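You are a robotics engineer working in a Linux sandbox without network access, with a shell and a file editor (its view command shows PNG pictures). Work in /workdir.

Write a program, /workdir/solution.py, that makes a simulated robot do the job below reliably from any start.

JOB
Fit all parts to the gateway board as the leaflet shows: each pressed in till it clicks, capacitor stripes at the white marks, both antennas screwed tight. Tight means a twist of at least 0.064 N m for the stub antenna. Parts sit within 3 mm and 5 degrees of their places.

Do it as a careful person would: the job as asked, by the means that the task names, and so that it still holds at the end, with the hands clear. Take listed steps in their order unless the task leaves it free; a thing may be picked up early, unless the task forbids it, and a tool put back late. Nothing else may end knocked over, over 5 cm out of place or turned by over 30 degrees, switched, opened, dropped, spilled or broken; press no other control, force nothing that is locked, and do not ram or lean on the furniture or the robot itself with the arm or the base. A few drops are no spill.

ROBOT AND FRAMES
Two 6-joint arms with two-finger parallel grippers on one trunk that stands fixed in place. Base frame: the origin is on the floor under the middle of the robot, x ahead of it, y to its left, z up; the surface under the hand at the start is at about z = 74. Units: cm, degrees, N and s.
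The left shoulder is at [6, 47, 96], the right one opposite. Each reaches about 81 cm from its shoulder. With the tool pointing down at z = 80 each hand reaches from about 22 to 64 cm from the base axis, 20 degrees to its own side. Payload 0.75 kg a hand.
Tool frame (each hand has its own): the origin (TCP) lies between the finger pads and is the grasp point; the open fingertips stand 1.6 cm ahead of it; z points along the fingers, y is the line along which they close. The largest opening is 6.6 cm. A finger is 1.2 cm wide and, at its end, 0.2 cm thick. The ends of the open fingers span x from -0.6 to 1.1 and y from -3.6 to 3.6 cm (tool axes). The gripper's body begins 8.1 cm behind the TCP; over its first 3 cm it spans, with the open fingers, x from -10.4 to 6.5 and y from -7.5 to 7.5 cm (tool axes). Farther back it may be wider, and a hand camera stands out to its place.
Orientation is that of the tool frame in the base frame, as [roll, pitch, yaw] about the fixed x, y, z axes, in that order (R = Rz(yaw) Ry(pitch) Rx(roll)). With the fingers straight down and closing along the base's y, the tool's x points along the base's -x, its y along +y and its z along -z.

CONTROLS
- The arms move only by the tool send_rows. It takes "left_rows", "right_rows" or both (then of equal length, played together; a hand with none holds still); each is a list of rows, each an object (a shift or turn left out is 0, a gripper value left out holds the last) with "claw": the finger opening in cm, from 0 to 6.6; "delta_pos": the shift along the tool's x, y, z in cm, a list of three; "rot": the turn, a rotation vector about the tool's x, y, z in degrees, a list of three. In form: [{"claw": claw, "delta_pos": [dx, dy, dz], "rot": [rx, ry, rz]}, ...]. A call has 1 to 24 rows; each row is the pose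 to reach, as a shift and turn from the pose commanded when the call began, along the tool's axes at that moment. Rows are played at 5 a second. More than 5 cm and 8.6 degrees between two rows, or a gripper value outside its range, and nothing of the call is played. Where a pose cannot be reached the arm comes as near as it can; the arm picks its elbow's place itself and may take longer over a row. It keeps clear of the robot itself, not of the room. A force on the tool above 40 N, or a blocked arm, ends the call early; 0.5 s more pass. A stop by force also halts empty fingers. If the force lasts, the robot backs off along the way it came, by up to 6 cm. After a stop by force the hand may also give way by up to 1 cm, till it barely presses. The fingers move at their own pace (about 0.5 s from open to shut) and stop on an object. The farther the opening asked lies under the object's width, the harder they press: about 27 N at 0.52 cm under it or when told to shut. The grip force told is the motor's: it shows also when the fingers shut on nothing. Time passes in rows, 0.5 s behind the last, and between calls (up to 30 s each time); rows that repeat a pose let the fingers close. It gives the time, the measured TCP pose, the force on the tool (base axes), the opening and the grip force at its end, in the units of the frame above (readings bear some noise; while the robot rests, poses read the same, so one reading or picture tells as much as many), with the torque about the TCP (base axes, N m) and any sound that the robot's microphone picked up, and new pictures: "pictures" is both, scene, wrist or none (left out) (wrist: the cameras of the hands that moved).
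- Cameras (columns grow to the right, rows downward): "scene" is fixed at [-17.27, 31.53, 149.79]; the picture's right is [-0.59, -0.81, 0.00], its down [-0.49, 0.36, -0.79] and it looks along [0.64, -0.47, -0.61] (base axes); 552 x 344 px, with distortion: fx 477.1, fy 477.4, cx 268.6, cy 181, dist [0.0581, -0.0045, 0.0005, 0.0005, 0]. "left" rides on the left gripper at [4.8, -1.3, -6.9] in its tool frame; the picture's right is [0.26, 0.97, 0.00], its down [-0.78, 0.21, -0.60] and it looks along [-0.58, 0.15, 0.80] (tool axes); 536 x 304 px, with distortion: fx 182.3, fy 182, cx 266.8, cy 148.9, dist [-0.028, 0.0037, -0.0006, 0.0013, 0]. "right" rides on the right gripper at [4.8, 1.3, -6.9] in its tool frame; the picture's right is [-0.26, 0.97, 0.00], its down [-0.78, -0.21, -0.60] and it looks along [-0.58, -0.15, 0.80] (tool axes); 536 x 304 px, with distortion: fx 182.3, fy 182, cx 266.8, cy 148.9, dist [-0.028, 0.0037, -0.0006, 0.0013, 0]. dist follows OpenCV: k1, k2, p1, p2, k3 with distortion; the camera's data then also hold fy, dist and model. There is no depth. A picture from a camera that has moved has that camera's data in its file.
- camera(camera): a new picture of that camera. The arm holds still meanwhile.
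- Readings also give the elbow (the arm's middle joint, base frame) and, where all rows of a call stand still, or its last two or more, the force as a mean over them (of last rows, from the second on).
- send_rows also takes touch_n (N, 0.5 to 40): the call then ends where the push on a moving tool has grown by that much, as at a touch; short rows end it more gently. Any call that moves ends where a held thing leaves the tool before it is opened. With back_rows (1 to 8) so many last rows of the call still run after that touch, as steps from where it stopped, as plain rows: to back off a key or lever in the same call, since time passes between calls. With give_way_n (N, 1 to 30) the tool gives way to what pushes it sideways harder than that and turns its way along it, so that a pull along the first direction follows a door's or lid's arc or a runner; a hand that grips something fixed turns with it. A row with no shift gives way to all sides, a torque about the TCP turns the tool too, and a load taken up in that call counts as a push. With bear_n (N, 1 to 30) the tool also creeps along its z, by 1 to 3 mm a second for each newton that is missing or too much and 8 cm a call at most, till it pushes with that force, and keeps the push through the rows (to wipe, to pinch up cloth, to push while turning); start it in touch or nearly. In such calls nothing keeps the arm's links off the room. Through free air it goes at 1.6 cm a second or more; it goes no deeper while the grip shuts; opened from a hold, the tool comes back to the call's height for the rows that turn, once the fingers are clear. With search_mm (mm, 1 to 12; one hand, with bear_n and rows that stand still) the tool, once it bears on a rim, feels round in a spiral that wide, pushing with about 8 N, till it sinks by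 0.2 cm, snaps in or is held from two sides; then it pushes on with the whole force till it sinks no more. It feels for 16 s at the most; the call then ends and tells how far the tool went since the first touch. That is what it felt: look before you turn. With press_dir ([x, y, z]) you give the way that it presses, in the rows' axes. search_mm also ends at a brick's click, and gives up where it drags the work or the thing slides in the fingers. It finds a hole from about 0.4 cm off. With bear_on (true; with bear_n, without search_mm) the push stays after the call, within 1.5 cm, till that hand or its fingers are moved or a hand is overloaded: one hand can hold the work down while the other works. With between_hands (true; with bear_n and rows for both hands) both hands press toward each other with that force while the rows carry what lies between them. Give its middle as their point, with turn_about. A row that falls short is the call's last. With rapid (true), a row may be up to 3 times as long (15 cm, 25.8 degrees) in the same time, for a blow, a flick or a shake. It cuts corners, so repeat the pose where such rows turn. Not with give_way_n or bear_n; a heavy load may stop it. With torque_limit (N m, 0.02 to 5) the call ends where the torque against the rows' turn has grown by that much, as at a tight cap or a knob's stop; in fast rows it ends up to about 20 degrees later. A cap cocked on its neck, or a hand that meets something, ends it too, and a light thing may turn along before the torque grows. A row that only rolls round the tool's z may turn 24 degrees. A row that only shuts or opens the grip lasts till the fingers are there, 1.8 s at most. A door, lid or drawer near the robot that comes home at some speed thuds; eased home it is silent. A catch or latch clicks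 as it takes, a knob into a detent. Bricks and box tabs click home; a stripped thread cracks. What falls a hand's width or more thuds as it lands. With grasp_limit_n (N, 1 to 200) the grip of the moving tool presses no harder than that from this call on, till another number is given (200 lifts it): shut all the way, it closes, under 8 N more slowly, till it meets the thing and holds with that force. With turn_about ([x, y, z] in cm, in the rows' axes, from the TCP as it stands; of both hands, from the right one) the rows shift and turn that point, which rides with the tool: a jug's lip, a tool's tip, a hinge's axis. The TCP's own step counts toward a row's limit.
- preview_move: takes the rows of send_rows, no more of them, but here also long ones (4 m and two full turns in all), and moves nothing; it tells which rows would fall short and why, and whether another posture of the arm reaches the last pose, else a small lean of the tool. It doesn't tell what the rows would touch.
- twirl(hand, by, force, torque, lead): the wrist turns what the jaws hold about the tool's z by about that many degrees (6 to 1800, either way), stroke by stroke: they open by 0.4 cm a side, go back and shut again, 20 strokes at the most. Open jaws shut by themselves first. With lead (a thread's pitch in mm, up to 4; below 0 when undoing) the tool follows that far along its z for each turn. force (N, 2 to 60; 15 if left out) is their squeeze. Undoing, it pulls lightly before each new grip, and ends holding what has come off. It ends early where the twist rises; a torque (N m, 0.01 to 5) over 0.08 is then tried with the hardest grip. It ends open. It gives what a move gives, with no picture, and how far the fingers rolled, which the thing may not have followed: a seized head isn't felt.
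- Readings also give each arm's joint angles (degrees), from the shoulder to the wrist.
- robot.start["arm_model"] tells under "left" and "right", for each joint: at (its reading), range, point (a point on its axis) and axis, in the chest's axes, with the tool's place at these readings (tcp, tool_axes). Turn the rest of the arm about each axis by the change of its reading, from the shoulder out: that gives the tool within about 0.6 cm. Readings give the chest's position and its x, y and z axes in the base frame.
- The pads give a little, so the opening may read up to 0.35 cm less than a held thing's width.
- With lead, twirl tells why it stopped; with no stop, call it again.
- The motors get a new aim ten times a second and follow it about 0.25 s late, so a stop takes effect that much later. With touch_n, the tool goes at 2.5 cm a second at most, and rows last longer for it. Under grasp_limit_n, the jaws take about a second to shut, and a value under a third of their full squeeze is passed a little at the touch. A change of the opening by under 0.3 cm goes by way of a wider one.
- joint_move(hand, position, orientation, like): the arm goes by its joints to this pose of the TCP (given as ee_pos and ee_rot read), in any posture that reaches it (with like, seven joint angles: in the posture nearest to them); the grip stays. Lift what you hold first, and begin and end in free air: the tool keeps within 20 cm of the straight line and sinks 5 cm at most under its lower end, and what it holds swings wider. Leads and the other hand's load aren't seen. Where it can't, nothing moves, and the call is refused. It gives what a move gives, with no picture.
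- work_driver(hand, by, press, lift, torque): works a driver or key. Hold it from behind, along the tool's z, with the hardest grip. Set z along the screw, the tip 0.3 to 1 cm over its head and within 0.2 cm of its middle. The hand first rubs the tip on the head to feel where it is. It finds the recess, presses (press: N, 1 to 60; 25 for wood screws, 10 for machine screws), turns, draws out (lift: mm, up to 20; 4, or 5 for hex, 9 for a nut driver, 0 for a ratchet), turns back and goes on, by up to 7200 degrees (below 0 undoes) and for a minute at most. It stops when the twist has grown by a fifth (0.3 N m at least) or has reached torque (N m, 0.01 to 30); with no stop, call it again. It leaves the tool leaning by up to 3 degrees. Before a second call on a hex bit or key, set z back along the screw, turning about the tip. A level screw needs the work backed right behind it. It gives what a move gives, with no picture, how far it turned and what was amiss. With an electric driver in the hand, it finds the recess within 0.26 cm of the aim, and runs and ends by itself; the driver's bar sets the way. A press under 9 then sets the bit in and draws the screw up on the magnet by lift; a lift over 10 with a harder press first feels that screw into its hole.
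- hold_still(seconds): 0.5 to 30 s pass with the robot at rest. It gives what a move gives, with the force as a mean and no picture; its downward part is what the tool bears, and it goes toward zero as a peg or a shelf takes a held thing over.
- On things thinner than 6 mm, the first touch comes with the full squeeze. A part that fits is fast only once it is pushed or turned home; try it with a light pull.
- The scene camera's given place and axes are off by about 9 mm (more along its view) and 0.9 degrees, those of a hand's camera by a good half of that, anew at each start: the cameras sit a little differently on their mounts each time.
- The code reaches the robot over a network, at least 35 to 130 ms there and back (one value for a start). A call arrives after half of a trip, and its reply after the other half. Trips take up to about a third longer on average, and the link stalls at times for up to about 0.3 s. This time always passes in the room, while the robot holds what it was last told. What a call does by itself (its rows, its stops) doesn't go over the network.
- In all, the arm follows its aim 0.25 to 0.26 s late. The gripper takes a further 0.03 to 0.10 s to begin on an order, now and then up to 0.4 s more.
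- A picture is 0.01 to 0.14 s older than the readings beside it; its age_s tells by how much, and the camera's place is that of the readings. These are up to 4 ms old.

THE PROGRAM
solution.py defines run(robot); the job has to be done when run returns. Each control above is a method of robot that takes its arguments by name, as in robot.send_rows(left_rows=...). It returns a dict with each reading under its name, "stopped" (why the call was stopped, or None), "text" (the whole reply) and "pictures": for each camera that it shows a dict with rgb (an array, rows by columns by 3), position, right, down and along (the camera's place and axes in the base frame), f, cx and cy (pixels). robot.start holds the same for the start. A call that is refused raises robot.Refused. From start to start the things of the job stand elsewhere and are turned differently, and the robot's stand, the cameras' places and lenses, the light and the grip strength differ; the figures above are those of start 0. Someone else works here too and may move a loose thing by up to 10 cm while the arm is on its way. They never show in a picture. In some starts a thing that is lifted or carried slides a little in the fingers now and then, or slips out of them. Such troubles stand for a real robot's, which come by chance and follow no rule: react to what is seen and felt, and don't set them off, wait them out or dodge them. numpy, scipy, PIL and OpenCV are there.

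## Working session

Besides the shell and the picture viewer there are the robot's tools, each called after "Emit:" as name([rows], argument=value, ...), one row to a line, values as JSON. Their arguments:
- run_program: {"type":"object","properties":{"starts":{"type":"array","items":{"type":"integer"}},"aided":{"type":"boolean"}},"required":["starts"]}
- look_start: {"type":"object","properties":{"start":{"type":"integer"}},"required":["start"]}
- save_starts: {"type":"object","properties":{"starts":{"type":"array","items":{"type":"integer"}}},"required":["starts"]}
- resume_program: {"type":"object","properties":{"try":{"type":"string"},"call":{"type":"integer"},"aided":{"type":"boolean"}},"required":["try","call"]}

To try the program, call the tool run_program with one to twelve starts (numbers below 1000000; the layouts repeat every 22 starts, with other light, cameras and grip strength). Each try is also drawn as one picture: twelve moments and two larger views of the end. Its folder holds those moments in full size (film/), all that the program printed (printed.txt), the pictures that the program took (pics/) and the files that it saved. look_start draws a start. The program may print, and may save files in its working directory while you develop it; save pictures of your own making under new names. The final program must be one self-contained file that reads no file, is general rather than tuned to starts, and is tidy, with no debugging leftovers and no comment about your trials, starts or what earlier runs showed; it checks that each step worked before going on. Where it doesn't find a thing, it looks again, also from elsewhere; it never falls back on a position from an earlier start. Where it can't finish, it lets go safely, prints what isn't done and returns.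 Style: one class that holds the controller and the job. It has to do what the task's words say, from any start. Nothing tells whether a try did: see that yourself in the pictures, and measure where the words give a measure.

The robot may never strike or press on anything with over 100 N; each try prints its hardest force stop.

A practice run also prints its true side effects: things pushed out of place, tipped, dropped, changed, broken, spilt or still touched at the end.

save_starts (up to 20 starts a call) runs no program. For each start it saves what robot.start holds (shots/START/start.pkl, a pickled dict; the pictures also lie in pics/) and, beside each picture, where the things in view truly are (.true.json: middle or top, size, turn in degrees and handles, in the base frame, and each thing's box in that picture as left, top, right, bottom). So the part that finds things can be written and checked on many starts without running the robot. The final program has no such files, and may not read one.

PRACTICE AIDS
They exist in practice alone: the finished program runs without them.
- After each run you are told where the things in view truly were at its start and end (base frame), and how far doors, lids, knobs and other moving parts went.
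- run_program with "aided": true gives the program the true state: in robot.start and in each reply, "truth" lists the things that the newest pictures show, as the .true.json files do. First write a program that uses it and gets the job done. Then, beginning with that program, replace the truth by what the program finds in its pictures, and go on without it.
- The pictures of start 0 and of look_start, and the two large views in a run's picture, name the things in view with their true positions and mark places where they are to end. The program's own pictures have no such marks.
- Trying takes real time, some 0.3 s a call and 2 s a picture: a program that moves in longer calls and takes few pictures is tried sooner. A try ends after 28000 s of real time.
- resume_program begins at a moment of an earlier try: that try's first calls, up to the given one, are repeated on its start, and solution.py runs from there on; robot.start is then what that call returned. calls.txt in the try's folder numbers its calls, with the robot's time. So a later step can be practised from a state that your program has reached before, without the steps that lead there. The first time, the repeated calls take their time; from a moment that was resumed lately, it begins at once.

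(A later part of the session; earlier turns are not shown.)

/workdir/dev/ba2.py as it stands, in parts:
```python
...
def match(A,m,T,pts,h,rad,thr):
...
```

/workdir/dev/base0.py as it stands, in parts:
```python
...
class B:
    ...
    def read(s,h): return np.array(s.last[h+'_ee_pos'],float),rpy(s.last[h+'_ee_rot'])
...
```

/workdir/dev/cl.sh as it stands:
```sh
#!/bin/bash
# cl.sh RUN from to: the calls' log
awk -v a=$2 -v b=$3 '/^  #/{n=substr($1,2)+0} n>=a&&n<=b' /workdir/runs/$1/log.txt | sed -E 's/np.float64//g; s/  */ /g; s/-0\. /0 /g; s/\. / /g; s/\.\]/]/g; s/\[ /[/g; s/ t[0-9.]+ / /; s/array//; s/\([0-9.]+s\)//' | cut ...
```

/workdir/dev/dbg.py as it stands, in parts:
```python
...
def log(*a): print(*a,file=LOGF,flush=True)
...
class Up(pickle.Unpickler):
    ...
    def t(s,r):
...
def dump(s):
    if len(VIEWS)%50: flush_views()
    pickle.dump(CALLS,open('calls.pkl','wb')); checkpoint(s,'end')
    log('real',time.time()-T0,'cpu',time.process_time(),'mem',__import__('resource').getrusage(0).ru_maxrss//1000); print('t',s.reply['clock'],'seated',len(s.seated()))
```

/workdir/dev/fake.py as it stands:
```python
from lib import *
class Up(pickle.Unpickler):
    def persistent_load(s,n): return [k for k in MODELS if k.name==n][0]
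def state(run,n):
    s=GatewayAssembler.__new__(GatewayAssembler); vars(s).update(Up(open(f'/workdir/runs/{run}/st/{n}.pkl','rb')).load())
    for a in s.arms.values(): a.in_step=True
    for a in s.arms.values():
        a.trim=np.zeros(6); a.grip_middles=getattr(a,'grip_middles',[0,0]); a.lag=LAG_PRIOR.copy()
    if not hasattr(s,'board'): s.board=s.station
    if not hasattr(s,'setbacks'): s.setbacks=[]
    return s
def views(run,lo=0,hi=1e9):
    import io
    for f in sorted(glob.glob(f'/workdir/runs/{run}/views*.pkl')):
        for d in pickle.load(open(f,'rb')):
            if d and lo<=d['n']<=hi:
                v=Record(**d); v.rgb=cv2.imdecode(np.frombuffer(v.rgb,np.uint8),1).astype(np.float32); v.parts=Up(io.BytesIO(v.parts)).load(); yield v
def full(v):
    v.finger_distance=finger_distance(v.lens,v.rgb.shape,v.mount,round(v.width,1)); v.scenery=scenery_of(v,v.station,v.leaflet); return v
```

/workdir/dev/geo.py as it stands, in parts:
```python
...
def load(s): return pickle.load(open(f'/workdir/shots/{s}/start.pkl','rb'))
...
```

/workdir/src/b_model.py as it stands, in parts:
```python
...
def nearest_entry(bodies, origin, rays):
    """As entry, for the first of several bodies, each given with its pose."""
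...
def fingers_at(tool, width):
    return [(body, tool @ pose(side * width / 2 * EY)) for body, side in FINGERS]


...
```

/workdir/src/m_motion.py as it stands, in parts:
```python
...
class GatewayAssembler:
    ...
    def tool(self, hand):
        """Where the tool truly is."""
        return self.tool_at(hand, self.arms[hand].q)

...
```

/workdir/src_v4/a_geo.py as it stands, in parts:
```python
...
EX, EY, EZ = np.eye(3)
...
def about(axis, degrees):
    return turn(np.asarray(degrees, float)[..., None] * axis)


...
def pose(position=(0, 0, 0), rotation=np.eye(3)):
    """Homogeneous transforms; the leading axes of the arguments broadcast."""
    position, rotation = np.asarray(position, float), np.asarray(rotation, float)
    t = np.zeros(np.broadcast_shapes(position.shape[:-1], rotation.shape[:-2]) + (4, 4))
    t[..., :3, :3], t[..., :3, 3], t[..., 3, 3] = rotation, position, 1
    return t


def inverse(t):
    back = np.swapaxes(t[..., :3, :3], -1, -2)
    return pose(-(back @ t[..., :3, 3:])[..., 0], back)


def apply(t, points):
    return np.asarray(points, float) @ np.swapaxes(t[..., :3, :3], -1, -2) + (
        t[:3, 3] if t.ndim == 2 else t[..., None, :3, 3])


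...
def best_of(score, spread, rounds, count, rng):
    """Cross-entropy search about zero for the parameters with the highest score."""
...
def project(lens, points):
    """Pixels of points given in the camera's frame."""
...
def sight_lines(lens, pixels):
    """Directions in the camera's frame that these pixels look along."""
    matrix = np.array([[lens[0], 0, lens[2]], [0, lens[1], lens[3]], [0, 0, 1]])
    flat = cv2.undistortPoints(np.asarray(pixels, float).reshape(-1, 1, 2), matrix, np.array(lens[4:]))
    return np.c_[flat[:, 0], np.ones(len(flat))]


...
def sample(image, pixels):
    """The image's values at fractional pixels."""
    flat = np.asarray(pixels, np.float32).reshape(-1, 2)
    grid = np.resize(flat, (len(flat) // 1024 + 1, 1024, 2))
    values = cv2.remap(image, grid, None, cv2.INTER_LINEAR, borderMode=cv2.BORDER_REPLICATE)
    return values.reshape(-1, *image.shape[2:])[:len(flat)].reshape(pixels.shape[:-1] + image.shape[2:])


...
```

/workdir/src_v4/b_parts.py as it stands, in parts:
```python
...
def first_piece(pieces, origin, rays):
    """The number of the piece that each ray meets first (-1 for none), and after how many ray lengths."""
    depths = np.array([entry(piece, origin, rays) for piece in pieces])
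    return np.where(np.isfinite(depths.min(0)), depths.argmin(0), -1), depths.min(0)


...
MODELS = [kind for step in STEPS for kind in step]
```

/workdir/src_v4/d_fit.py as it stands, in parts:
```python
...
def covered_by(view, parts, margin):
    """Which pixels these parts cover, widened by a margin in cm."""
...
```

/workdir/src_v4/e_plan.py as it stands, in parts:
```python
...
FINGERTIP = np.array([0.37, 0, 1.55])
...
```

```bash
cd /workdir/dev; ./cl.sh 026_start10 484 522 170
```

```text
 #484 creep/line_up r [-23.21 30.68 1.02] z [-0.13 0.75 -0.65] F [-1 0 -0] w 2.94 0.0 
 #485 creep/pick r [-23.11 30.65 -0.09] z [-0.12 0.76 -0.64] F [-2 -3 4] w 2.94 0.0 
 #486 rest/pick r [-23.09 30.67 -0.05] z [-0.12 0.76 -0.64] F [2 4 0] w 1.46 25.7 
 #487 lift/pick r* [-23.53 34.71 1.78] rv [75.9 -65.5 76.6] F [5 9 -8] w 1.46 25.3 
REFIT 1 [-0.04 0 -0.04 0 -0.07 0 ] 
 #488 travel/go_over r* [-10.82 16.48 9.08] rv [53.3 -27.7 42.5] F [-12 -8 0] w 1.46 25.5 
 #489 travel/go_over r* [-5.83 -12.16 2 ] rv [0.1 0.1 0 ] F [-6 0 3] w 1.45 25.6 
REFIT 1 [0 0 0 0 0 0] 
SIGHT_SOCKET seat [-5.62 -12.23 0.17] fix [0 -0.03 -0.01] part-seat [-0.21 0.07 1.82 0.03 0.15 0.1 ] 
 #490 creep/insert r* [-5.61 -12.14 1.31] rv [0.1 0.2 -0.1] F [-16 -3 3] w 1.45 25.8 
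REFIT 1 [0 0 0 0 0 0] 
SIGHT_SOCKET seat [-5.6 -12.27 0.2 ] fix [0.02 -0.07 0.02] part-seat [-0.01 0.13 1.11 -0.11 0.05 0.1 ] 
 #491 creep/line_up r* [-5.48 -12.24 1.08] rv [0 -0.3 0.3] F [12 3 -3] w 1.45 25.3 
 #492 creep/line_up r* [-5.59 -12.26 1.15] rv [-0.3 0 0 ] F [2 1 -2] w 1.45 25.7 
 #493 dip/touch_down r* [-5.73 -12.32 1.08] rv [-0.5 0.5 0.1] F [-13 -2 6] w 1.45 25.3 
 #494 bear/feel_in r* [-5.75 -12.32 1.07] rv [-0.5 0.6 0.1] F [-3 0 8] w 1.45 25.5 
 #495 bear/feel_in r* [-5.72 -12.32 1.03] rv [-0.4 0.5 0 ] F [-4 -1 12] w 1.45 25.7 
 #496 bear/feel_in r* [-5.63 -12.34 0.9 ] rv [-0.2 0.4 -0.2] F [8 1 16] w 1.45 25.3 
 #497 bear/feel_in r* [-5.49 -12.26 0.72] rv [0.1 0 -0.5] F [15 2 20] w 1.46 25.6 
FEEL_IN relay True off [0.11 0.01 0.52 -0.12 -0.15 -0.31] depth 0.82 
 #498 creep/press_home r* [-5.48 -12.23 0.72] rv [0.1 -0.1 -0.5] F [-9 -2 8] w 1.45 25.2 
 #499 bear/press_home r* [-5.48 -12.24 0.7 ] rv [0.1 -0.1 -0.5] F [10 1 10] w 1.45 25.5 
 #500 bear/press_home r* [-5.5 -12.24 0.69] rv [0.1 0 -0.5] F [-2 0 14] w 1.45 25.1 
 #501 bear/press_home r* [-5.39 -12.25 0.59] rv [0.2 -0.3 -0.6] F [2 0 19] w 1.45 25.4 
 #502 bear/press_home r* [-5.21 -12.25 0.32] rv [0.3 -0.7 -0.8] F [10 1 20] w 1.46 25.3 
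 #503 bear/press_home r* [-5.47 -12.23 -0.14] rv [0.2 0 -0.8] F [7 2 22] w 1.45 25.1 
 #504 bear/press_home r* [-5.52 -12.24 -0.23] rv [0.2 0.1 -0.8] F [9 1 29] w 1.46 25.6 
 #505 bear/press_home r* [-5.59 -12.24 -0.15] rv [0.3 0.4 -0.8] F [-10 -1 8] w 1.45 25.0 
PRESS_HOME relay False off [0.01 0.03 -0.35 0.12 0.24 -0.61] 
 #506 rest/stands_in r* [-5.6 -12.24 -0.13] rv [0.3 0.4 -0.8] F [-4 0 -2] w 1.45 25.4 
REFIT 1 [0 0 0 0 0 -0] 
STANDS_IN True 
 #507 let_go/insert r [-4.29 -12.51 3.87] z [-0.65 0.01 -0.76] F [-6 -1 -1] w 2.46 0.0 
 #508 lift/let_go r [-4.3 -12.47 7.31] z [-0.65 0.01 -0.76] F [-1 -1 -6] w 2.46 0.0 
 #509 rest/press_top r [-4.26 -12.47 7.35] z [-0.65 0.01 -0.76] F [3 0 -2] w 0.0 21.7 
 #510 travel/go_over r [-5.27 -12.12 7.24] z [0 0 -1] F [2 0 3] w 0.0 21.1 
 #511 creep/press_top r [-5.17 -12.18 6.3 ] z [0 0 -1] F [0 0 3] w 0.0 21.2 
 #512 creep/line_up r [-5 -12.16 6.18] z [0 0 -1] F [-10 -2 2] w 0.0 21.0 
 #513 creep/line_up r [-4.89 -12.07 6.23] z [0 0 -1] F [-2 0 -2] w 0.0 20.6 
 #514 dip/touch_down r [-5.23 -12.17 5.05] z [-0.02 -0.01 -1 ] F [-6 -1 2] w 0.0 21.6 
 #515 bear/press_top r [-5.7 -12.32 4.28] z [-0.04 -0.01 -1 ] F [1 0 3] w 0.0 20.8 
 #516 lift/press_top r [-5.77 -12.29 7.73] z [-0.04 -0.01 -1 ] F [1 0 -6] w 0.0 20.8 
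 #517 rest/press_top r [-5.75 -12.29 7.78] z [-0.04 -0.01 -1 ] F [2 0 -1] w 6.58 0.1 
PRESS_TOP ('relay', np.False_, []) 
 #518 travel/look_from r [-8.47 -14.56 11.24] z [-0.18 -0.1 -0.98] F [0 0 -6] w 6.58 0.2 
 #519 travel/look_from r [-12 -8.48 10.84] z [-0.36 0.2 -0.91] F [4 0 1] w 6.58 0.0 
PERCEIVE 
 #520 travel/look_from r [-2.32 -9.65 9.69] z [-0.21 0.35 -0.91] F [-12 -1 1] w 6.58 0.0 
 #521 travel/look_from r [2.81 -11.79 9.65] z [-0.01 0.41 -0.91] F [-13 0 1] w 6.58 0.0 
 #522 travel/look_from r [5.29 -15.42 9.66] z [0 0.41 -0.91] F [-13 1 0] w 6.58 0.1 
PERCEIVE relay [39.7 -36.9 75.1] up[1 0 0] m0.30 
SEARCH (False,) 
CHECKPOINT 522 relay [39.7 -36.9 75.1] up[1 0 0] m0.30 cpu 155
```

```bash
cd /workdir/dev; ./cl.sh 026_start10 585 712 150 | grep -v "line_up\|bear/feel\|hop\|follow\|travel" | head -70
```

```text
 #585 bear/press_home r* [-5.6 -12.28 0.38] rv [-0.6 2.5 179.3] F [-2 -2 6] w 1.46 25.2 
PRESS_HOME relay True off [0.02 -0.08 0.2 -1.59 -0.34 -0.67] 
 #586 let_go/insert r [-6.65 -12.21 4.27] z [0.73 -0.03 -0.68] F [0 -1 -0] w 2.44 0.1 
 #587 lift/let_go r [-6.49 -12.03 7.93] z [0.73 -0.03 -0.68] F [-1 -1 -7] w 2.44 0.1 
CHECKPOINT 587 capacitor [60.4 -54 75.9] up[0.11 -0.04 0.99] m0.99 lean cpu 163
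 #589 rest/look_from r [6.85 -26.36 3.27] z [0.2 -0.35 -0.91] F [6 0 -2] w 6.6 0.1 
PERCEIVE capacitor [60 -53.4 76.4] up[0 0 1] m0.82 ex 
CHECKPOINT 590 capacitor [60 -53.4 76.4] up[0 0 1] m0.82 ex cpu 165
PLAN capacitor [60 -53.4 76.4] up[0 0 1] m0.82 ex -> right C1 more0 slant 15>15 w2.18+1.4 tip[0.23 0.06 1.5 ] y[0.26 -0.97 0 ] camup 0.3>0.3 
 #592 rest/pick r [7.07 -28.48 3.3 ] z [0.24 0.08 -0.97] F [8 -3 -2] w 3.61 0.0 
 #593 creep/pick r [6.94 -28.32 1.72] z [0.23 0.09 -0.97] F [-10 1 3] w 3.61 0.0 
 #594 creep/pick r [6.96 -28.29 0.9 ] z [0.23 0.09 -0.97] F [-5 0 3] w 3.61 0.0 
 #595 rest/pick r [7.06 -28.3 0.94] z [0.24 0.09 -0.97] F [9 -2 -0] w 2.01 22.2 
 #596 lift/pick r* [7.63 -28.13 1.1 ] rv [-0.1 0.2 5.1] F [0 0 -6] w 2.01 22.0 
REFIT 1 [-0.02 0 0.02 9.23 0.04 -34.8 ] 0.5638797219469213
TROUBLE the capacitor does not sit in the hand as planned
 #597 rest/recover r* [7.67 -28.15 1.1 ] rv [-0.1 0.1 41.1] F [2 1 -0] w 2.01 22.5 
 #598 lift/recover r* [7.7 -28.13 3.64] rv [0 0.3 41.3] F [0 0 -6] w 2.01 22.0 
REFIT 1 [0 0 0 0 0 0] 0.5638797219469213
 #600 creep/lay_down r* [-17.29 -5.38 -2.57] rv [-11.1 14.4 119.7] F [-4 -2 6] w 2.01 22.5 
 #601 rest/let_go r [-17.34 -5.12 0.44] z [-0.01 -0.01 -1 ] F [1 0 -2] w 3.55 0.1 
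 #602 lift/let_go r [-17.23 -4.95 4.05] z [-0.01 0 -1 ] F [-1 0 -6] w 3.55 0.0 
CHECKPOINT 602 capacitor [35.3 -30.1 75.8] up[0 0 1] m0.82 cpu 168
 #604 rest/look_from r [-16.96 -4.66 3.82] z [-0.21 0 -0.98] F [-5 -2 -0] w 6.6 0.0 
PERCEIVE capacitor [33.7 -28.6 75 ] up[-0.43 -0.9 0 ] m0.78 
CHECKPOINT 604 capacitor [33.7 -28.6 75 ] up[-0.43 -0.9 0 ] m0.78 cpu 169
PERCEIVE capacitor [33.7 -28.6 75.1] up[-0.63 -0.78 0.01] m0.81 ex 
CHECKPOINT 606 capacitor [33.7 -28.6 75.1] up[-0.63 -0.78 0.01] m0.81 ex cpu 170
PLAN capacitor [33.7 -28.6 75.1] up[-0.63 -0.78 0.01] m0.81 ex -> right None more1 slant 16>21 w2.15+1.4 tip[0.17 0.17 1.98] y[-0.71 0.71 0 ] camup 0.
 #609 rest/pick r [-19.87 -2.86 2.17] z [0.23 -0.15 -0.96] F [0 -1 -1] w 3.57 0.0 
 #610 creep/pick r [-19.79 -2.8 0.63] z [0.24 -0.14 -0.96] F [2 1 4] w 3.57 0.1 
 #611 creep/pick r [-19.79 -2.68 -0.42] z [0.24 -0.13 -0.96] F [-4 -3 5] w 3.57 0.1 
 #613 rest/pick r [-19.74 -2.65 -0.4 ] z [0.24 -0.13 -0.96] F [-3 -2 -1] w 2.02 22.1 
 #614 lift/pick r* [-18.18 -4.9 1.5 ] rv [-94.8 1.4 59.1] F [6 5 -6] w 2.02 21.9 
REFIT 1 [-0.03 0 0.01 -2.89 -0.01 -0.78] 0.685690068386404
REFIT 1 [0 0 0 0 0 0] 0.685690068386404
 #616 creep/lay_down r* [-17.91 -7.41 -1.58] rv [-70.3 58.9 31.2] F [-5 -4 7] w 2.02 22.2 
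 #617 rest/let_go r [-16.77 -4.95 -0.53] z [-0.27 -0.18 -0.94] F [0 1 -2] w 3.53 0.1 
 #618 lift/let_go r [-15.95 -5.12 3.01] z [-0.27 -0.18 -0.95] F [-1 1 -6] w 3.53 0.0 
CHECKPOINT 618 capacitor [34.3 -41.9 75.1] up[-0.52 -0.85 0 ] m0.27 cpu 174
 #620 rest/look_from r [-15.71 -16.92 2.51] z [-0.41 0 -0.91] F [-5 -1 -0] w 6.6 0.0 
PERCEIVE capacitor [34.5 -30.6 75 ] up[-0.99 -0.14 0 ] m0.38; capacitor [34.9 -42 75.1] up[-0.61 0.79 0 ] m0.79 ex 
PERCEIVE capacitor [34.6 -30.6 75 ] up[-0.99 -0.16 0 ] m0.39; capacitor [34.8 -42.1 75.1] up[-0.62 0.79 0 ] m0.75 ex 
CHECKPOINT 622 capacitor [34.8 -42.1 75.1] up[-0.62 0.79 0 ] m0.75 ex cpu 177
PLAN capacitor [34.8 -42.1 75.1] up[-0.62 0.79 0 ] m0.75 ex -> right C1 more0 slant 45>45 w2.15+1.4 tip[0.17 -0.17 1.74] y[-0.71 -0.71 0 ] camup -0.7>
 #625 rest/pick r [-25.81 12.61 27.94] z [-0.04 0.88 -0.48] F [-7 -4 -2] w 3.59 0.1 
 #626 creep/pick r [-26.27 14.49 33.61] z [-0.26 0.91 -0.33] F [2 0 4] w 3.59 0.0 
 #627 creep/pick r [-23.01 11.03 17.77] z [0.11 0.71 -0.69] F [1 -1 2] w 3.59 0.0 
 #628 creep/pick r [-20.23 3.79 10.43] z [0.42 0.46 -0.78] F [2 1 -1] w 3.59 0.0 right hand out of reach, approached as far as the arm can: row 17 (ro
 #636 creep/pick r [-6.37 11.03 34.09] z [-0.05 0.91 -0.41] F [13 4 2] w 3.59 0.1 
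 #637 creep/pick r [-15.2 14.31 19.36] z [0.12 0.78 -0.62] F [9 5 -3] w 3.59 0.2 
 #638 creep/pick r [-20.83 4.11 9.3 ] z [0.4 0.45 -0.79] F [6 5 -2] w 3.59 0.0 
 #639 creep/pick r [-20.8 4.1 9.42] z [0.41 0.46 -0.79] F [7 5 -2] w 3.59 0.0 right hand out of reach, approached as far as the arm can: row 1 (row 1:
 #640 creep/pick r [-20.43 3.66 9.38] z [0.42 0.45 -0.79] F [-1 1 1] w 3.59 0.0 right hand out of reach, approached as far as the arm can: row 2 (row 
 #641 creep/pick r [-20.3 3.6 9.42] z [0.43 0.45 -0.79] F [3 2 -2] w 3.59 0.1 right hand out of reach, approached as far as the arm can: row 1 (row 1:
 #642 creep/pick r [-19.72 2.99 9.13] z [0.45 0.44 -0.78] F [1 1 3] w 3.59 0.1 right hand out of reach, approached as far as the arm can: row 2 (row 2
 #651 rest/pick r [-18.99 0.37 8.35] z [0.45 0.37 -0.81] F [3 2 -2] w 1.21 0.1 right hand out of reach, approached as far as the arm can: row 1 (row 1
 #652 rest/let_go r [-19.07 0.28 8.26] z [0.45 0.37 -0.81] F [5 3 -4] w 3.61 0.0 
 #653 lift/let_go r [-18.35 0.94 11.76] z [0.51 0.42 -0.75] F [3 0 -5] w 3.61 0.0 
TROUBLE the capacitor is not gripped as it should be
CHECKPOINT 653 capacitor [34.8 -42.1 75.1] up[-0.62 0.79 0 ] m0.75 cpu 178
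 #655 rest/look_from r [-19.41 -15.03 2.53] z [0.52 -0.27 -0.81] F [-1 -2 -3] w 6.62 0.0 
PERCEIVE capacitor [34.9 -42.1 75.1] up[-0.6 0.8 0 ] m0.82 ex 
CHECKPOINT 656 capacitor [34.9 -42.1 75.1] up[-0.6 0.8 0 ] m0.82 ex cpu 180
PLAN capacitor [34.9 -42.1 75.1] up[-0.6 0.8 0 ] m0.82 ex -> right C1 more0 slant 45>45 w2.15+1.4 tip[0.17 -0.17 1.74] y[-0.71 -0.71 0 ] camup -0.7>0.
 #659 rest/pick r [-18.08 -15.46 1.82] z [0.66 -0.27 -0.7 ] F [0 -1 2] w 3.62 0.1 
 #660 creep/pick r [-18.26 -16.04 0.46] z [0.65 -0.28 -0.71] F [-4 0 5] w 3.62 0.0 
 #663 creep/pick r [-18.32 -16.31 -0.49] z [0.65 -0.29 -0.71] F [-3 0 5] w 3.62 0.1 
 #667 rest/pick r [-18.35 -16.48 -0.51] z [0.64 -0.3 -0.71] F [-2 -1 1] w 2.02 22.3 
 #668 lift/pick r* [-15.61 -16.48 1.39] rv [91.8 -62.2 -106.1] F [3 2 -9] w 2.02 22.1 
```

```bash
cd /workdir/dev; cat > t104.py <<'E'
# per kind: height over the rim (in 0.1 mm) at touch and each force stage; x,y offsets from seat
import re,glob,collections,sys
import numpy as np
S=collections.defaultdict(list)
for run in sorted(glob.glob('/workdir/runs/'+sys.argv[1]+'_*')):
    L=open(run+'/log.txt').read().split('\n'); spots=[]; seat=None; ph=[]
    for l in L:
        m=re.match(r'SIGHT_SOCKET seat \[(.*?)\]',l)
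        if m: seat=np.array(m[1].split(),float)
        m=re.match(r'  #(\d+) t(\S+) (\S+) \S+ \[(.*?)\]',l)
        if m:
            p=np.array(m[4].split(),float); n=m[1]
            if m[3].startswith('dip/touch_down'): spots.append([p])
            elif m[3].startswith('bear/feel_in') and spots: spots[-1].append(p)
            elif m[3].startswith('creep/insert'): spots=[]; ph=[]
            elif 'press_home' in m[3]: ph.append(p)
        m=re.match(r'FEEL_IN (.*?) (True|False).* depth (\S+)',l)
        if m: kind,ok,depth=m[1].split()[-1],m[2]=='True',float(m[3])
        f=lambda sp:' '.join('%d'%round(100*(p[2]-seat[2]-depth)) for p in sp)
        if m and not ok: S[kind]+=['x '+f(sp) for sp in spots[:2]]
        m=re.match(r'PRESS_HOME (.*?) (True|False)',l)
        if m and spots:
            S[kind]+=['x '+f(sp) for sp in spots[:-1][:2]]+[('OK ' if m[2]=='True' else 'BAD ')+f(spots[-1])+'>'+f(ph[-2:-1])]
for k in sys.argv[2:]: print(k,'; '.join(sorted(S[k])))
E
python t104.py '02[56]' card relay fuse capacitor antenna plug
```

```text
card BAD -24 -36>-89; BAD -26 -47>-65; BAD -40 -71 -83 -86>-88; BAD 2 -26 -65>-96; BAD 3 -14 -53>-108; OK -1 -10 -20 -61>; OK -10 -19 -29 -69>; OK -11 -14 -32>-69; OK -11 -22 -50>-65; OK -13 -27 -45>-79; OK -15 -16 -34>-67; OK -16 -23 -33>-75; OK -4 -7 -22 -58>; OK -5 -8 -15 -68>; OK -7 -22 -31>-80; OK -8 -13 -21 -57>-67; OK -8 -18 -36>-63; OK -9 -13 -29 -61>; x -2 -2 -3 -6; x -3 -4 -6 -4; x -38 -86 -100 -108; x -4 -4 -8 -13; x -42 -94 -101 -105; x 22 20 17 9; x 27 27 24 16
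relay BAD -1 -42>-158; BAD -12 -49>-217; BAD -13 -37>-191; BAD -14 -41>-186; BAD -14 -43>-179; BAD -15 -47>-200; BAD -16 -43>-148; BAD -16 -44>-201; BAD -18 -56>-217; BAD -22 -44>-194; BAD -22 -61>-143; BAD -24 -49>-217; BAD -24 -56>-148; BAD -25 -56>-178; BAD -26 -56>-133; BAD -27 -54>-152; BAD -27 -55>-195; BAD -27 -75>-223; BAD -28 -52>-203; BAD -3 -31>-167; BAD -30 -60>-200; BAD -31 -64>-137; BAD -33 -65>-142; BAD -34 -73>-131; BAD -36 -51>-97; BAD -36 -72>-140; BAD -36 -75>-135; BAD -39 -62>-138; BAD -4 -16 -26 -51>-99; BAD -40 -81>-133; BAD -53 -86>-146; BAD -6 -35>-170; BAD -7 -27 -98>-164; BAD -7 -32>-211; BAD 0 -25 -80>-188; BAD 4 -28 -89>-186; BAD 6 5 1 -12 -30>-125; BAD 68 27 16 -6 -34>-149; OK -10 -20 -36>-82; OK -10 -23 -34>-87; OK -12 -14 -26 -55>-86; OK -12 -20 -44>-96; OK -12 -25 -32>-89; OK -13 -18 -38>-91; OK -14 -23 -49>-95; OK -14 -26 -43>-99; OK -15 -21 -40>-92; OK -15 -23 -40>-81; OK -15 -28 -45>-95; OK -15 -33>-64; OK -17 -22 -41>-90; OK -17 -27 -43>-84; OK -17 -27 -46>-98; OK -18 -23 -37>-90; OK -18 -23 -40>-93; OK -21 -38>-108; OK -25 -33>-102; OK -3 -13 -33>-89; OK -7 -10 -23 -39>-84; OK -7 -17 -39>-75; OK -9 -16 -42>-91; OK 0 -1 -18 -44>-89; OK 0 -6 -26 -73>; OK 0 -8 -26 -35>-70; OK 34 32 29 -22 -69>; OK 4 -4 -24 -69>; OK 7 5 -12 -59>-80; x 1 2 2 0; x 10 8 6 5; x 10 9 7 5; x 10 9 8 6; x 3 3 1 -1; x 3 3 2 1; x 4 3 2 3; x 7 6 4 3; x 8 6 6 4; x 9 9 6 5
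fuse OK -10 -19 -38>-68; OK -11 -12 -31>-74; OK -12 -15 -33>-64; OK -15 -21 -40>-70; OK -18 -22 -57>-66; OK -3 -3 -21 -62>; OK -3 -3 -6 -51>; OK -4 -10 -29 -62>; OK -7 -11 -39>-63; OK -7 -9 -28 -63>; OK -7 -9 -30>-62; OK -8 -14 -37>-70; OK 0 -2 -21 -59>; OK 0 -2 -23 -70>; OK 0 -4 -21 -59>; OK 0 -8 -27 -65>; OK 11 5 -17 -55>; OK 20 19 -4 -39>; OK 5 -1 -40>-41; OK 6 3 -17 -54>
capacitor BAD -10 -15 -32>-40; OK -1 -10 -17 -42>-65; OK -12 -24 -67>; OK -15 -28 -69>; OK -17 -26 -68>; OK -2 -21 -72>; OK -4 -16 -65>; OK -5 -13 -16 -69>; OK -5 -15 -24 -61>; OK -7 -23 -24 -77>; OK -9 -14 -32>-74; OK -9 -15 -42>-56; OK 0 -1 -18 -25 -72>; OK 16 15 2 -7 -56>; OK 6 5 5 -22 -78>; OK 9 4 -13 -64>; x -10 -10 -18 -19; x -10 -11 -8 -9; x -11 -11 -11 -12; x -11 -12 -12 -13; x -11 -12 -12 -13; x -12 -13 -13 -16; x -13 -13 -16 -16; x -13 -14 -16 -18; x -14 -15 -15 -15; x -14 -15 -18 -16; x -15 -14 -15 -15; x -15 -16 -15 -15; x -15 -16 -18 -16; x -15 -17 -14 -16; x -15 -18 -22 -23; x -16 -16 -15 -15; x -16 -16 -16 -15; x -16 -16 -16 -16; x -16 -16 -16 -16; x -16 -16 -16 -16; x -16 -17 -17 -17; x -17 -18 -18 -19; x -17 -18 -19 -18; x -18 -19 -19 -18; x -2 -3 -3 -4; x -2 -4 -5 -6; x -2 -4 -5 -6; x -2 -4 -5 -6; x -2 -6 -8 -9; x -2 -8 -10 -12; x -20 -22 -23 -26; x -3 -3 -8 -8; x -3 -5 -6 -6; x -4 -5 -6 -7; x -4 -5 -8 -8; x -4 -6 -6 -8; x -4 -6 -7 -8; x -4 -7 -10 -11; x -5 -6 -4 -4; x -5 -6 -9 -9; x -6 -6 -9 -10; x -6 -7 -8 -8; x -6 -7 -9 -9; x -6 -8 -7 -8; x -6 -8 -9 -11; x -7 -8 -9 -12; x -7 -9 -8 -9; x -8 -10 -10 -10; x -8 -8 -7 -8; x -8 -9 -10 -10; x -8 -9 -9 -10; x -9 -8 -11 -12; x -9 -9 -9 -8; x 0 -7 -7 -8; x 1 -3 -6 -7; x 1 -6 -9 -10; x 10 10 9 8; x 13 12 -5 -7 -8; x 19 -6 -9 -11; x 2 -10 -7 -8; x 5 -8 -10 -11; x 7 6 7 8; x 8 -9 -10 -8
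antenna BAD -21 -29 -34>-32; BAD -26 -32>-33; OK -11 -35>-70; OK -21 -60>-60; OK -23 -54>-54; OK -26 -63>-56; OK -27 -58>-59; OK -30 -80>-79; OK -35 -51>-51; OK -55 -73>-61; OK -56 -69>-68; OK -8 -45>-60; x -11 -12 -15 -23; x -19 -22 -25 -27; x -20 -21 -23 -39; x 1 0 -3 -4; x 11 11 9 -5 -38; x 52 51 49 39 -3
plug BAD -18 -30 -51>-77; OK -10 -26 -44>-91; OK -13 -20 -41>-99; OK -13 -26 -43>-84; OK -14 -19 -46>-94; OK -14 -30 -68>-90; OK -15 -26 -46>-91; OK -16 -23 -46>-80; OK -17 -33>-104; OK -17 -39>-92; OK -19 -30 -57>-98; OK -20 -31>-88; OK -20 -35>-94; OK -21 -41>-102; OK -22 -34>-99; OK -22 -46>-101; OK -23 -31>-86; OK -23 -36>-101; OK -23 -39>-103; OK -24 -29 -55>-96; OK -25 -39>-101; OK -25 -40>-108; OK -27 -39>-98; OK -5 -21 -55>-97; OK -6 -13 -29 -77>; OK -6 -21 -36>-95; OK -7 -24 -37>-91; OK -9 -23 -47>-84; OK 10 -2 -25 -63>; OK 12 9 -7 -52>
```

```bash
cd /workdir/runs; grep -H "^PRESS_TOP\|^STANDS_IN" 02[3-6]_*/log.txt | cut -c1-100 | sed 's/ (0.*//' | uniq -c | head -50; grep -h "^PRESS_HOME.*False" 02[56]_*/log.txt | grep -v relay | cut -c1-110
```

```text
      1 024_start9/log.txt:STANDS_IN True
      2 025_start0/log.txt:STANDS_IN False
      1 025_start0/log.txt:STANDS_IN True
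      1 025_start0/log.txt:STANDS_IN False
      1 025_start0/log.txt:STANDS_IN True
     34 025_start0/log.txt:STANDS_IN False
      1 025_start2/log.txt:STANDS_IN True
      1 025_start2/log.txt:PRESS_TOP ('5-way plug', True, ['snap'])
      1 025_start2/log.txt:STANDS_IN True
      1 025_start2/log.txt:PRESS_TOP ('capacitor', True, ['snap'])
      1 026_start1/log.txt:PRESS_TOP ('capacitor', np.True_, [])
      1 026_start1/log.txt:STANDS_IN True
      1 026_start1/log.txt:PRESS_TOP ('orange radio card', np.False_, [])
      1 026_start1/log.txt:STANDS_IN True
      1 026_start1/log.txt:PRESS_TOP ('orange radio card', np.False_, [])
      1 026_start1/log.txt:STANDS_IN True
      1 026_start10/log.txt:STANDS_IN True
      1 026_start10/log.txt:PRESS_TOP ('relay', np.False_, [])
      4 026_start10/log.txt:STANDS_IN False
      1 026_start11/log.txt:STANDS_IN True
      1 026_start4/log.txt:STANDS_IN True
      1 026_start4/log.txt:PRESS_TOP ('small can', True, ['snap'])
PRESS_HOME medium can False off [ 0.15  0.16  0.65  1.09 -0.5  -0.5 ] (0.0s)
PRESS_HOME medium can False off [-0.57 -0.15  0.46  0.62  1.79 -0.13] (0.0s)
PRESS_HOME medium can False off [-0.4  -0.06  0.19  0.9   0.58  0.09] (0.0s)
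PRESS_HOME 5-way plug False off [ 0.01 -0.02  0.18 -0.81 -0.17  1.2 ] (0.0s)
PRESS_HOME capacitor False off [-0.02 -0.35  0.2   4.28  3.74 -2.53] (0.0s)
PRESS_HOME orange radio card False off [ 0.01 -0.04  0.08 -0.74 -0.71 -0.18] (0.1s)
PRESS_HOME orange radio card False off [-0.02 -0.06 -0.16 -1.05  0.12  0.03] (0.1s)
PRESS_HOME antenna False off [ 0.09  0.01  0.37 -0.41  0.34  0.04] (0.0s)
PRESS_HOME purple radio card False off [-0.17  0.15 -0.18 -0.28  0.49  0.7 ] (0.1s)
PRESS_HOME purple radio card False off [-0.09  0.16 -0.14  0.35 -1.5  -1.71] (0.1s)
PRESS_HOME orange radio card False off [-0.49 -0.26 -0.29 -3.48 -1.36  0.52] (0.0s)
PRESS_HOME antenna False off [ 0.03  0.07  0.41 -0.94  0.26 -0.21] (0.0s)
PRESS_HOME small can False off [ 0.03  0.01 -0.11  0.94  0.17 -0.84] (0.0s)
```

```bash
cd /workdir/dev; cat lib.py | head -30; cat > t105.py <<'E'
# collect held-part view sequences into a compact file
from fake import *
import sys
NAME={'medium can':'medium shield can','small can':'small shield can','long can':'long shield can','3-way plug':'three-way terminal plug','4-way plug':'four-way terminal plug','5-way plug':'five-way terminal plug','relay':'plug-in relay','capacitor':'capacitor','red fuse':'blade fuse','blue fuse':'blade fuse','heat sink':'heat sink','orange radio card':'radio card','purple radio card':'radio card','antenna':'stub antenna'}
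import os
OUT=[]
for d in sorted(glob.glob('/workdir/runs/02[56]_*')):
    run=os.path.basename(d); seq=None; prev=None
    for v in views(run):
        h=[p for p in v.parts if p.state=='held']
        if prev is not None and h: prev['after']=h[0].in_hand
        prev=None
        if not h: seq=None; continue
        p=h[0]
        if v.tag.startswith('lift/pick') or seq is None: seq=[]; OUT.append((run,p.kind.name,seq))
        P=v.tool@p.in_hand; c=apply(P,p.kind.height/2*EZ)
        T=[t for t in v.truth or [] if t['name']==NAME[p.kind.name] and np.linalg.norm(t['centre']-c)<1.8]
        prev=dict(n=v.n,tag=v.tag,png=cv2.imencode('.jpg',v.rgb.astype(np.uint8),[1,98])[1],lens=v.lens,mount=v.mount,tool=v.tool,camera=v.camera,width=v.width,in_hand=p.in_hand,truth=T[0] if T else None,gains=v.gains,station=v.station,leaflet=v.leaflet,flat=p.flat)
        seq.append(prev)
OUT=[o for o in OUT if any('insert' in v['tag'] for v in o[2])]
pickle.dump(OUT[:len(OUT)//2],open('held0.pkl','wb')); pickle.dump(OUT[len(OUT)//2:],open('held1.pkl','wb')); print(len(OUT),sum(len(o[2]) for o in OUT))
E
time python t105.py; ls -la held*.pkl
```

```text
import os,glob; os.environ['OPENBLAS_NUM_THREADS']='1'
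exec(''.join(open(f).read() for f in sorted(glob.glob('/workdir/src/[a-y]_*.py'))))
import pickle,json,time
from scipy.optimize import least_squares
np.set_printoptions(precision=3,suppress=True,linewidth=170)
def show(ims,cols,name='a'):
    H=max(i.shape[0] for i in ims);W=max(i.shape[1] for i in ims)
    ims=[cv2.copyMakeBorder(np.ascontiguousarray(i),0,H-i.shape[0],0,W-i.shape[1],0) for i in ims]
    while len(ims)%cols: ims.append(ims[0]*0)
    cv2.imwrite(f'/workdir/v/{name}.png',np.vstack([np.hstack(ims[i:i+cols]) for i in range(0,len(ims),cols)])[...,::-1])
def big(rgb,s): return cv2.resize(np.clip(rgb,0,255).astype(np.uint8),None,fx=s,fy=s,interpolation=cv2.INTER_CUBIC)
def dots(im,uv,s,c=(255,0,0),r=1,o=(0,0)):
    for u in np.reshape(uv,(-1,2)): cv2.circle(im,tuple((((u-o+.5)*s-.5)*16).round().astype(int).tolist()),int(r*16),c,-1,cv2.LINE_AA,4)
def wire(im,lens,T,body,s,c=(255,0,0),o=(0,0),vis=True):
    eye=inverse(T)[:3,3]; f=body.planes[:,:3]@eye+body.planes[:,3]>0
    for (a,b),sd in zip(body.lines,body.sides):
        if vis and not f[sd].any(): continue
        if f[sd].all() and body.planes[sd[0],:3]@body.planes[sd[1],:3]>.9: continue
        P=apply(T,np.linspace(a,b,12)); P=P[(P[:,2]>.5)&(np.abs(P[:,:2]).max(1)<2.5*P[:,2])]
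        if len(P)>1: cv2.polylines(im,[(((project(lens,P)-o+.5)*s-.5)*16).round().astype(np.int32)],False,c,1,cv2.LINE_AA,4)
def load(run,pick=None):
    L=pickle.load(open(f'/workdir/runs/{run}/log.pkl','rb')); V=[]; masks={}
    if 'views' not in L: L['views']=[d for f in sorted(glob.glob(f'/workdir/runs/{run}/views*.pkl')) for d in pickle.load(open(f,'rb'))]
    for d in (L['views'] if pick is None else [L['views'][i] for i in pick]):
        a=L['arms'][d['hand']]; v=Record(**d)
        if isinstance(v.rgb,bytes): v.rgb=cv2.imdecode(np.frombuffer(v.rgb,np.uint8),1)
        v.rgb=v.rgb.astype(np.float32)
        v.tool=(a['base'] if 'base' in a else pose(a['shift']))@forward(v.hand,v.q+a['offsets']); v.camera=v.tool@a['mount']; k=(v.hand,round(v.width,1))
        if k not in masks: masks[k]=finger_distance(v.lens,v.rgb.shape,a['mount'],k[1])
        v.finger_distance=masks[k]; V.append(v)
218 908
-rw-r--r-- 1 agent agent 35438000 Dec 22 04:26 held0.pkl
-rw-r--r-- 1 agent agent 22146644 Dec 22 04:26 held1.pkl
real	0m15.345s
user	0m14.536s
sys	0m0.447s
```

```bash
cd /workdir/dev; cat > trk.py <<'E'
def ridges(rgb, blur):
    """The slopes of a picture's colours, levelled so that faint edges count nearly as much as strong ones."""
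    soft = cv2.GaussianBlur(np.log(rgb + 12), (0, 0), blur)
    slopes = np.dstack([cv2.Sobel(soft, cv2.CV_32F, 1 - k, k, scale=blur / 8) for k in (0, 1)])
    return slopes / np.sqrt(np.square(slopes).sum(2, keepdims=True) + EPS ** 2)
EPS=0.03
def slip_since(kind, in_hand, before, now, rng):
    """How a held part has moved between two views: shifts of the grip along the tool's x and z, and the swing about it."""
    eye = inverse(in_hand) @ inverse(before.tool) @ before.camera
    cover = covered_by(before, [Record(kind=kind, place=before.tool @ in_hand)], 0.15)
    v, u = np.nonzero(cover)
    rays = sight_lines(before.lens, np.c_[u, v]) @ eye[:3, :3].T
    nearness = np.zeros(cover.shape, np.float32)
    nearness[v, u] = 1 / first_piece(kind.pieces, eye[:3, 3], rays)[1]
    depths = 1 / (np.where(nearness > 0, nearness, cv2.dilate(nearness, np.ones((5, 5))))[v, u] + 1e-9)
    hidden = np.zeros(cover.shape, np.uint8)
    hidden[v, u] = nearest_entry(fingers_at(inverse(in_hand), before.width), eye[:3, 3], rays) < depths
    keep = np.nonzero((depths < 99) & (cv2.dilate(hidden, np.ones((5, 5)))[v, u] == 0))[0]
    grip = pose(FINGERTIP - 0.5 * EZ)
    points = apply(inverse(grip) @ in_hand, eye[:3, 3] + rays[keep] * depths[keep, None])
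    step = np.zeros(3); out=[]
    for blur, spread in ((2.0, (0.1, 0.15, 10)), (0.8, (0.04, 0.06, 3))):
        old, new = ridges(before.rgb, blur)[v[keep], u[keep]], ridges(now.rgb, blur)
        best = rng.permutation(np.nonzero(np.square(old).sum(1) > 0.2)[0])[:500]
        def merit(more):
            steps = step + more
            moves = inverse(now.camera) @ now.tool @ grip @ pose(steps[:, :2] @ [EX, EZ], about(EY, steps[:, 2]))
            pixels = project(now.lens, apply(moves, points[best]))
            found = np.concatenate([sample(new[..., k:k + 3], pixels) for k in (0, 3)], -1)
            return (found * old[best]).sum((1, 2)) / np.square(old[best]).sum() - PRI*np.sqrt(np.square(steps / (0.15, 0.3, 15)).sum(1))
        m0=merit(-step[None])[0]
        more, top = best_of(merit, np.array(spread), 5, 100, rng)
        step = step + more
    return step, top, m0, len(best)
PRI=0.03
E
cat > t106.py <<'E'
from fake import *
exec(open('trk.py').read())
import sys
def V(d): return Record(**d,rgb=cv2.imdecode(d['png'],1).astype(np.float32))
rng=np.random.default_rng(0); Q=[]; t0=time.time(); c=0
D=pickle.load(open('held0.pkl','rb'))+pickle.load(open('held1.pkl','rb'))
K={k.name:k for k in MODELS}
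for run,name,seq in D:
    i=[k for k,v in enumerate(seq) if v['tag'].startswith('creep/insert')]
    if not i: continue
    i=i[0]; ref=V(seq[i]); ih=seq[i].get('after',seq[i]['in_hand']); tl=lambda d:d['truth'].get('tilt',0) if d['truth'] else -1
    for j in [i-1]+list(range(i+1,min(len(seq),i+4))):
        if 'insert' not in seq[j]['tag']: continue
        if run=='025_start0' and seq[i]['n']>900: continue
        s,top,m0,n=slip_since(K[name],ih,ref,V(seq[j]),rng); c+=1
        if j<i: Q.append((name,*s,top,m0))
        if j>i or abs(s[2])>2 or np.abs(s[:2]).max()>.08: print(run[2:],name[:8],seq[i]['n'],seq[j]['n'],seq[j]['tag'][:8],'true',tl(seq[i]),tl(seq[j]),s.round(2),'%.2f %.2f'%(top,m0),n)
print((time.time()-t0)/c)
for name in K:
    a=np.array([q[1:] for q in Q if q[0]==name]); print(name,len(a),np.abs(a[:,:3]).mean(0),a[:,3].min().round(2),np.median(a[:,3]).round(2))
E
python t106.py
```

```text
5_start0 medium c 145 160 rest/sta true 1 4 [ 0.   -0.04 -2.16] 0.76 0.76 500
5_start0 medium c 145 161 lift/ins true 1 4 [-0.01 -0.03 -2.3 ] 0.80 0.78 500
5_start0 medium c 145 162 creep/in true 1 4 [ 0.   -0.05 -1.81] 0.84 0.83 500
5_start0 relay 761 775 rest/sta true 1 1 [0. 0. 0.] 0.81 0.81 500
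5_start0 relay 761 776 lift/ins true 1 1 [-0.01 -0.04 -2.22] 0.77 0.76 500
5_start0 relay 761 777 creep/in true 1 0 [0. 0. 0.] 0.79 0.79 500
5_start0 relay 828 846 rest/sta true 10 40 [0. 0. 0.] 0.71 0.71 500
5_start0 relay 828 847 lift/ins true 10 39 [0. 0. 0.] 0.63 0.63 500
5_start0 relay 868 880 rest/sta true 1 5 [0. 0. 0.] 0.94 0.94 500
5_start0 relay 868 881 lift/ins true 1 5 [0. 0. 0.] 0.94 0.94 500
5_start0 relay 868 882 creep/in true 1 1 [0. 0. 0.] 0.97 0.97 500
5_start12 capacito 825 895 lift/ins true 0 4 [ 0.03  0.   -2.7 ] 0.88 0.81 500
5_start12 capacito 825 896 creep/in true 0 1 [ 0.08 -0.05 -2.15] 0.79 0.70 500
5_start12 capacito 825 961 lift/ins true 0 4 [ 0.02 -0.02 -3.37] 0.74 0.65 500
5_start12 capacito 1045 1108 lift/ins true 2 4 [0. 0. 0.] 0.85 0.85 500
5_start12 capacito 1045 1109 creep/in true 2 2 [0. 0. 0.] 0.95 0.95 500
5_start12 capacito 1045 1174 lift/ins true 2 4 [ 0.01  0.02 -1.  ] 0.85 0.84 500
5_start12 capacito 1260 1326 lift/ins true 3 5 [ 0.06 -0.12 -2.41] 0.81 0.73 500
5_start12 capacito 1260 1327 creep/in true 3 2 [ 0.06 -0.12 -2.14] 0.85 0.76 500
5_start12 capacito 1260 1395 lift/ins true 3 4 [ 0.09 -0.08 -2.34] 0.83 0.69 500
5_start2 5-way pl 311 324 rest/sta true 1 1 [0. 0. 0.] 0.91 0.91 500
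5_start2 capacito 514 562 rest/sta true 0 5 [0. 0. 0.] 0.83 0.83 500
5_start2 capacito 591 658 lift/ins true 5 6 [0. 0. 0.] 0.92 0.92 500
5_start2 capacito 591 659 creep/in true 5 0 [0.   0.   0.02] 0.88 0.88 500
5_start2 capacito 591 727 lift/ins true 5 2 [ 0.01 -0.02 -3.37] 0.91 0.88 500
5_start2 capacito 833 899 lift/ins true 3 8 [0. 0. 0.] 0.95 0.95 500
5_start2 capacito 833 900 creep/in true 3 2 [0. 0. 0.] 0.96 0.96 500
5_start2 capacito 833 965 lift/ins true 3 8 [0. 0. 0.] 0.95 0.95 500
5_start2 capacito 1053 1119 lift/ins true 3 7 [0. 0. 0.] 0.90 0.90 500
5_start2 capacito 1053 1120 creep/in true 3 2 [0. 0. 0.] 0.97 0.97 500
5_start2 capacito 1053 1185 lift/ins true 3 7 [0. 0. 0.] 0.92 0.92 500
5_start2 capacito 1275 1343 lift/ins true 3 8 [0. 0. 0.] 0.90 0.90 500
5_start2 capacito 1275 1344 creep/in true 3 3 [0. 0. 0.] 0.97 0.97 500
5_start2 capacito 1275 1409 lift/ins true 3 9 [0. 0. 0.] 0.94 0.94 500
5_start2 capacito 1525 1592 lift/ins true 2 8 [0. 0. 0.] 0.93 0.93 500
5_start2 capacito 1525 1593 creep/in true 2 2 [0. 0. 0.] 0.93 0.93 500
5_start2 capacito 1525 1656 lift/ins true 2 7 [0. 0. 0.] 0.88 0.88 500
5_start2 capacito 1743 1811 lift/ins true 2 7 [0. 0. 0.] 0.94 0.94 500
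5_start2 capacito 1743 1812 creep/in true 2 2 [0. 0. 0.] 0.98 0.98 500
5_start2 capacito 1743 1877 lift/ins true 2 7 [0. 0. 0.] 0.89 0.89 500
5_start5 heat sin 219 281 lift/ins true 1 0 [ 0.02 -0.1   0.79] 0.69 0.57 500
5_start5 heat sin 219 282 creep/in true 1 2 [ 0.   -0.07  0.56] 0.72 0.59 500
5_start5 heat sin 219 343 lift/ins true 1 1 [ 0.   -0.14  0.85] 0.66 0.38 500
5_start5 heat sin 418 472 lift/ins true 0 0 [-0.   -0.03  1.43] 0.65 0.61 500
5_start5 heat sin 418 473 creep/in true 0 1 [ 0.   -0.03  1.23] 0.66 0.63 500
5_start5 heat sin 418 523 lift/ins true 0 1 [-0.   -0.07  0.41] 0.72 0.56 500
5_start5 heat sin 602 659 lift/ins true 0 1 [0. 0. 0.] 0.66 0.66 500
5_start5 heat sin 602 660 creep/in true 0 1 [-0.  -0.   0.4] 0.61 0.61 500
5_start5 heat sin 602 719 lift/ins true 0 1 [-0.02 -0.05  0.24] 0.67 0.48 500
5_start5 heat sin 794 856 lift/ins true 1 0 [0. 0. 0.] 0.79 0.79 500
5_start5 heat sin 794 857 creep/in true 1 0 [0. 0. 0.] 0.76 0.76 500
5_start5 heat sin 794 914 lift/ins true 1 1 [ 0.01 -0.09  0.53] 0.76 0.65 500
5_start5 heat sin 988 1048 lift/ins true 0 1 [ 0.01 -0.08  0.77] 0.67 0.67 500
5_start5 heat sin 988 1049 creep/in true 0 0 [ 0.02 -0.09  0.71] 0.68 0.64 500
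5_start5 heat sin 988 1117 lift/ins true 0 2 [ 0.   -0.09  2.32] 0.57 0.25 500
5_start5 heat sin 1205 1272 lift/ins true 0 0 [-0.   -0.06 -1.12] 0.67 0.65 500
5_start5 heat sin 1205 1273 creep/in true 0 2 [-0.01 -0.06 -0.6 ] 0.65 0.63 500
5_start5 heat sin 1205 1336 lift/ins true 0 1 [ 0.01 -0.11 -1.01] 0.67 0.63 500
5_start5 heat sin 1422 1493 lift/ins true 0 0 [0. 0. 0.] 0.73 0.73 500
5_start5 heat sin 1422 1494 creep/in true 0 2 [-0.01 -0.05 -0.62] 0.75 0.74 500
5_start5 heat sin 1422 1558 lift/ins true 0 1 [-0.01 -0.08 -0.4 ] 0.64 0.62 500
5_start5 heat sin 1646 1716 lift/ins true 0 0 [0. 0. 0.] 0.72 0.72 500
5_start5 heat sin 1646 1717 creep/in true 0 1 [0. 0. 0.] 0.72 0.72 500
5_start5 heat sin 1646 1785 lift/ins true 0 0 [-0.01 -0.13  1.1 ] 0.70 0.66 500
5_start5 heat sin 1872 1939 lift/ins true 0 0 [-0.01 -0.07 -0.65] 0.69 0.68 500
5_start5 heat sin 1872 1940 creep/in true 0 1 [-0.   -0.07  1.03] 0.68 0.67 500
5_start5 heat sin 1872 2005 lift/ins true 0 0 [ 0.   -0.15 -0.48] 0.67 0.60 500
6_start1 long can 101 100 travel/g true 0 0 [-0.04  0.08 -1.81] 0.89 0.87 500
6_start1 relay 378 409 lift/ins true 1 2 [0. 0. 0.] 0.84 0.84 500
6_start1 relay 378 410 creep/in true 1 1 [0. 0. 0.] 0.93 0.93 500
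6_start1 relay 378 480 lift/ins true 1 2 [0. 0. 0.] 0.80 0.80 500
6_start1 relay 498 497 travel/g true 1 1 [ 0.03 -0.12 -0.5 ] 0.80 0.80 500
6_start1 orange r 699 698 travel/g true 6 5 [-0.08 -0.15 -2.29] 0.76 0.42 500
6_start1 orange r 779 792 rest/sta true 2 4 [-0.04  0.01 -3.09] 0.49 0.48 500
6_start1 orange r 876 909 rest/sta true 3 10 [ 0.13 -0.08  5.7 ] 0.82 0.32 500
6_start1 antenna 1133 1158 rest/sta true -1 -1 [-0.11 -0.08 -3.21] 0.46 0.38 500
6_start10 relay 490 506 rest/sta true 1 21 [0.12 0.09 0.74] 0.38 0.30 500
6_start10 relay 556 573 rest/sta true 1 7 [-0.04 -0.02 -5.63] 0.63 0.58 500
6_start10 relay 556 574 lift/ins true 1 7 [0. 0. 0.] 0.66 0.66 500
6_start10 relay 556 575 creep/in true 1 7 [-0.01  0.   -0.48] 0.64 0.64 500
6_start10 capacito 671 701 lift/ins true 2 2 [0. 0. 0.] 0.93 0.93 500
6_start10 capacito 671 702 creep/in true 2 2 [0. 0. 0.] 0.94 0.94 500
6_start10 purple r 751 764 rest/sta true 5 14 [ -0.16   0.4  -30.57] 0.10 0.03 500
6_start10 purple r 751 765 lift/ins true 5 14 [-0.14 -0.11 -7.8 ] 0.65 0.32 500
6_start10 purple r 751 766 creep/in true 5 15 [-0.14 -0.11 -8.76] 0.65 0.45 500
6_start10 orange r 982 1012 rest/sta true 1 26 [ 0.25 -0.34  4.16] 0.58 0.42 500
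6_start10 orange r 982 1013 lift/ins true 1 26 [ 0.26 -0.31  8.08] 0.66 0.40 500
6_start10 orange r 982 1014 creep/in true 1 24 [ 0.22 -0.19 11.05] 0.59 0.52 500
6_start11 antenna 884 901 rest/sta true -1 -1 [0.   0.1  0.88] 0.45 0.45 500
6_start4 small ca 115 127 rest/sta true 1 4 [ 0.01 -0.11  7.52] 0.71 0.46 500
6_start4 relay 498 528 lift/ins true 8 7 [0. 0. 0.] 0.78 0.78 500
6_start4 relay 498 529 creep/in true 8 8 [0. 0. 0.] 0.90 0.90 500
6_start4 relay 498 598 lift/ins true 8 8 [ 0.   -0.   -0.06] 0.80 0.80 500
6_start8 blue fus 174 173 travel/g true 1 2 [-0.01  0.06  7.9 ] 0.73 0.68 500
0.10278541369726193
medium can 12 [0.    0.001 0.006] 0.76 0.91
small can 12 [0.002 0.001 0.163] 0.74 0.85
long can 12 [0.004 0.007 0.156] 0.54 0.92
heat sink 32 [0. 0. 0.] 0.73 0.84
red fuse 9 [0. 0. 0.] 0.7 0.82
blue fuse 11 [0.    0.006 0.718] 0.73 0.8
3-way plug 10 [0.004 0.001 0.399] 0.69 0.84
4-way plug 10 [0.    0.    0.004] 0.5 0.89
5-way plug 10 [0.001 0.    0.074] 0.77 0.86
relay 35 [0.003 0.005 0.114] 0.66 0.83
capacitor 25 [0.    0.    0.009] 0.8 0.93
orange radio card 10 [0.008 0.016 0.255] 0.72 0.78
purple radio card 8 [0. 0. 0.] 0.7 0.79
antenna 12 [0.    0.    0.006] 0.75 0.87
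```

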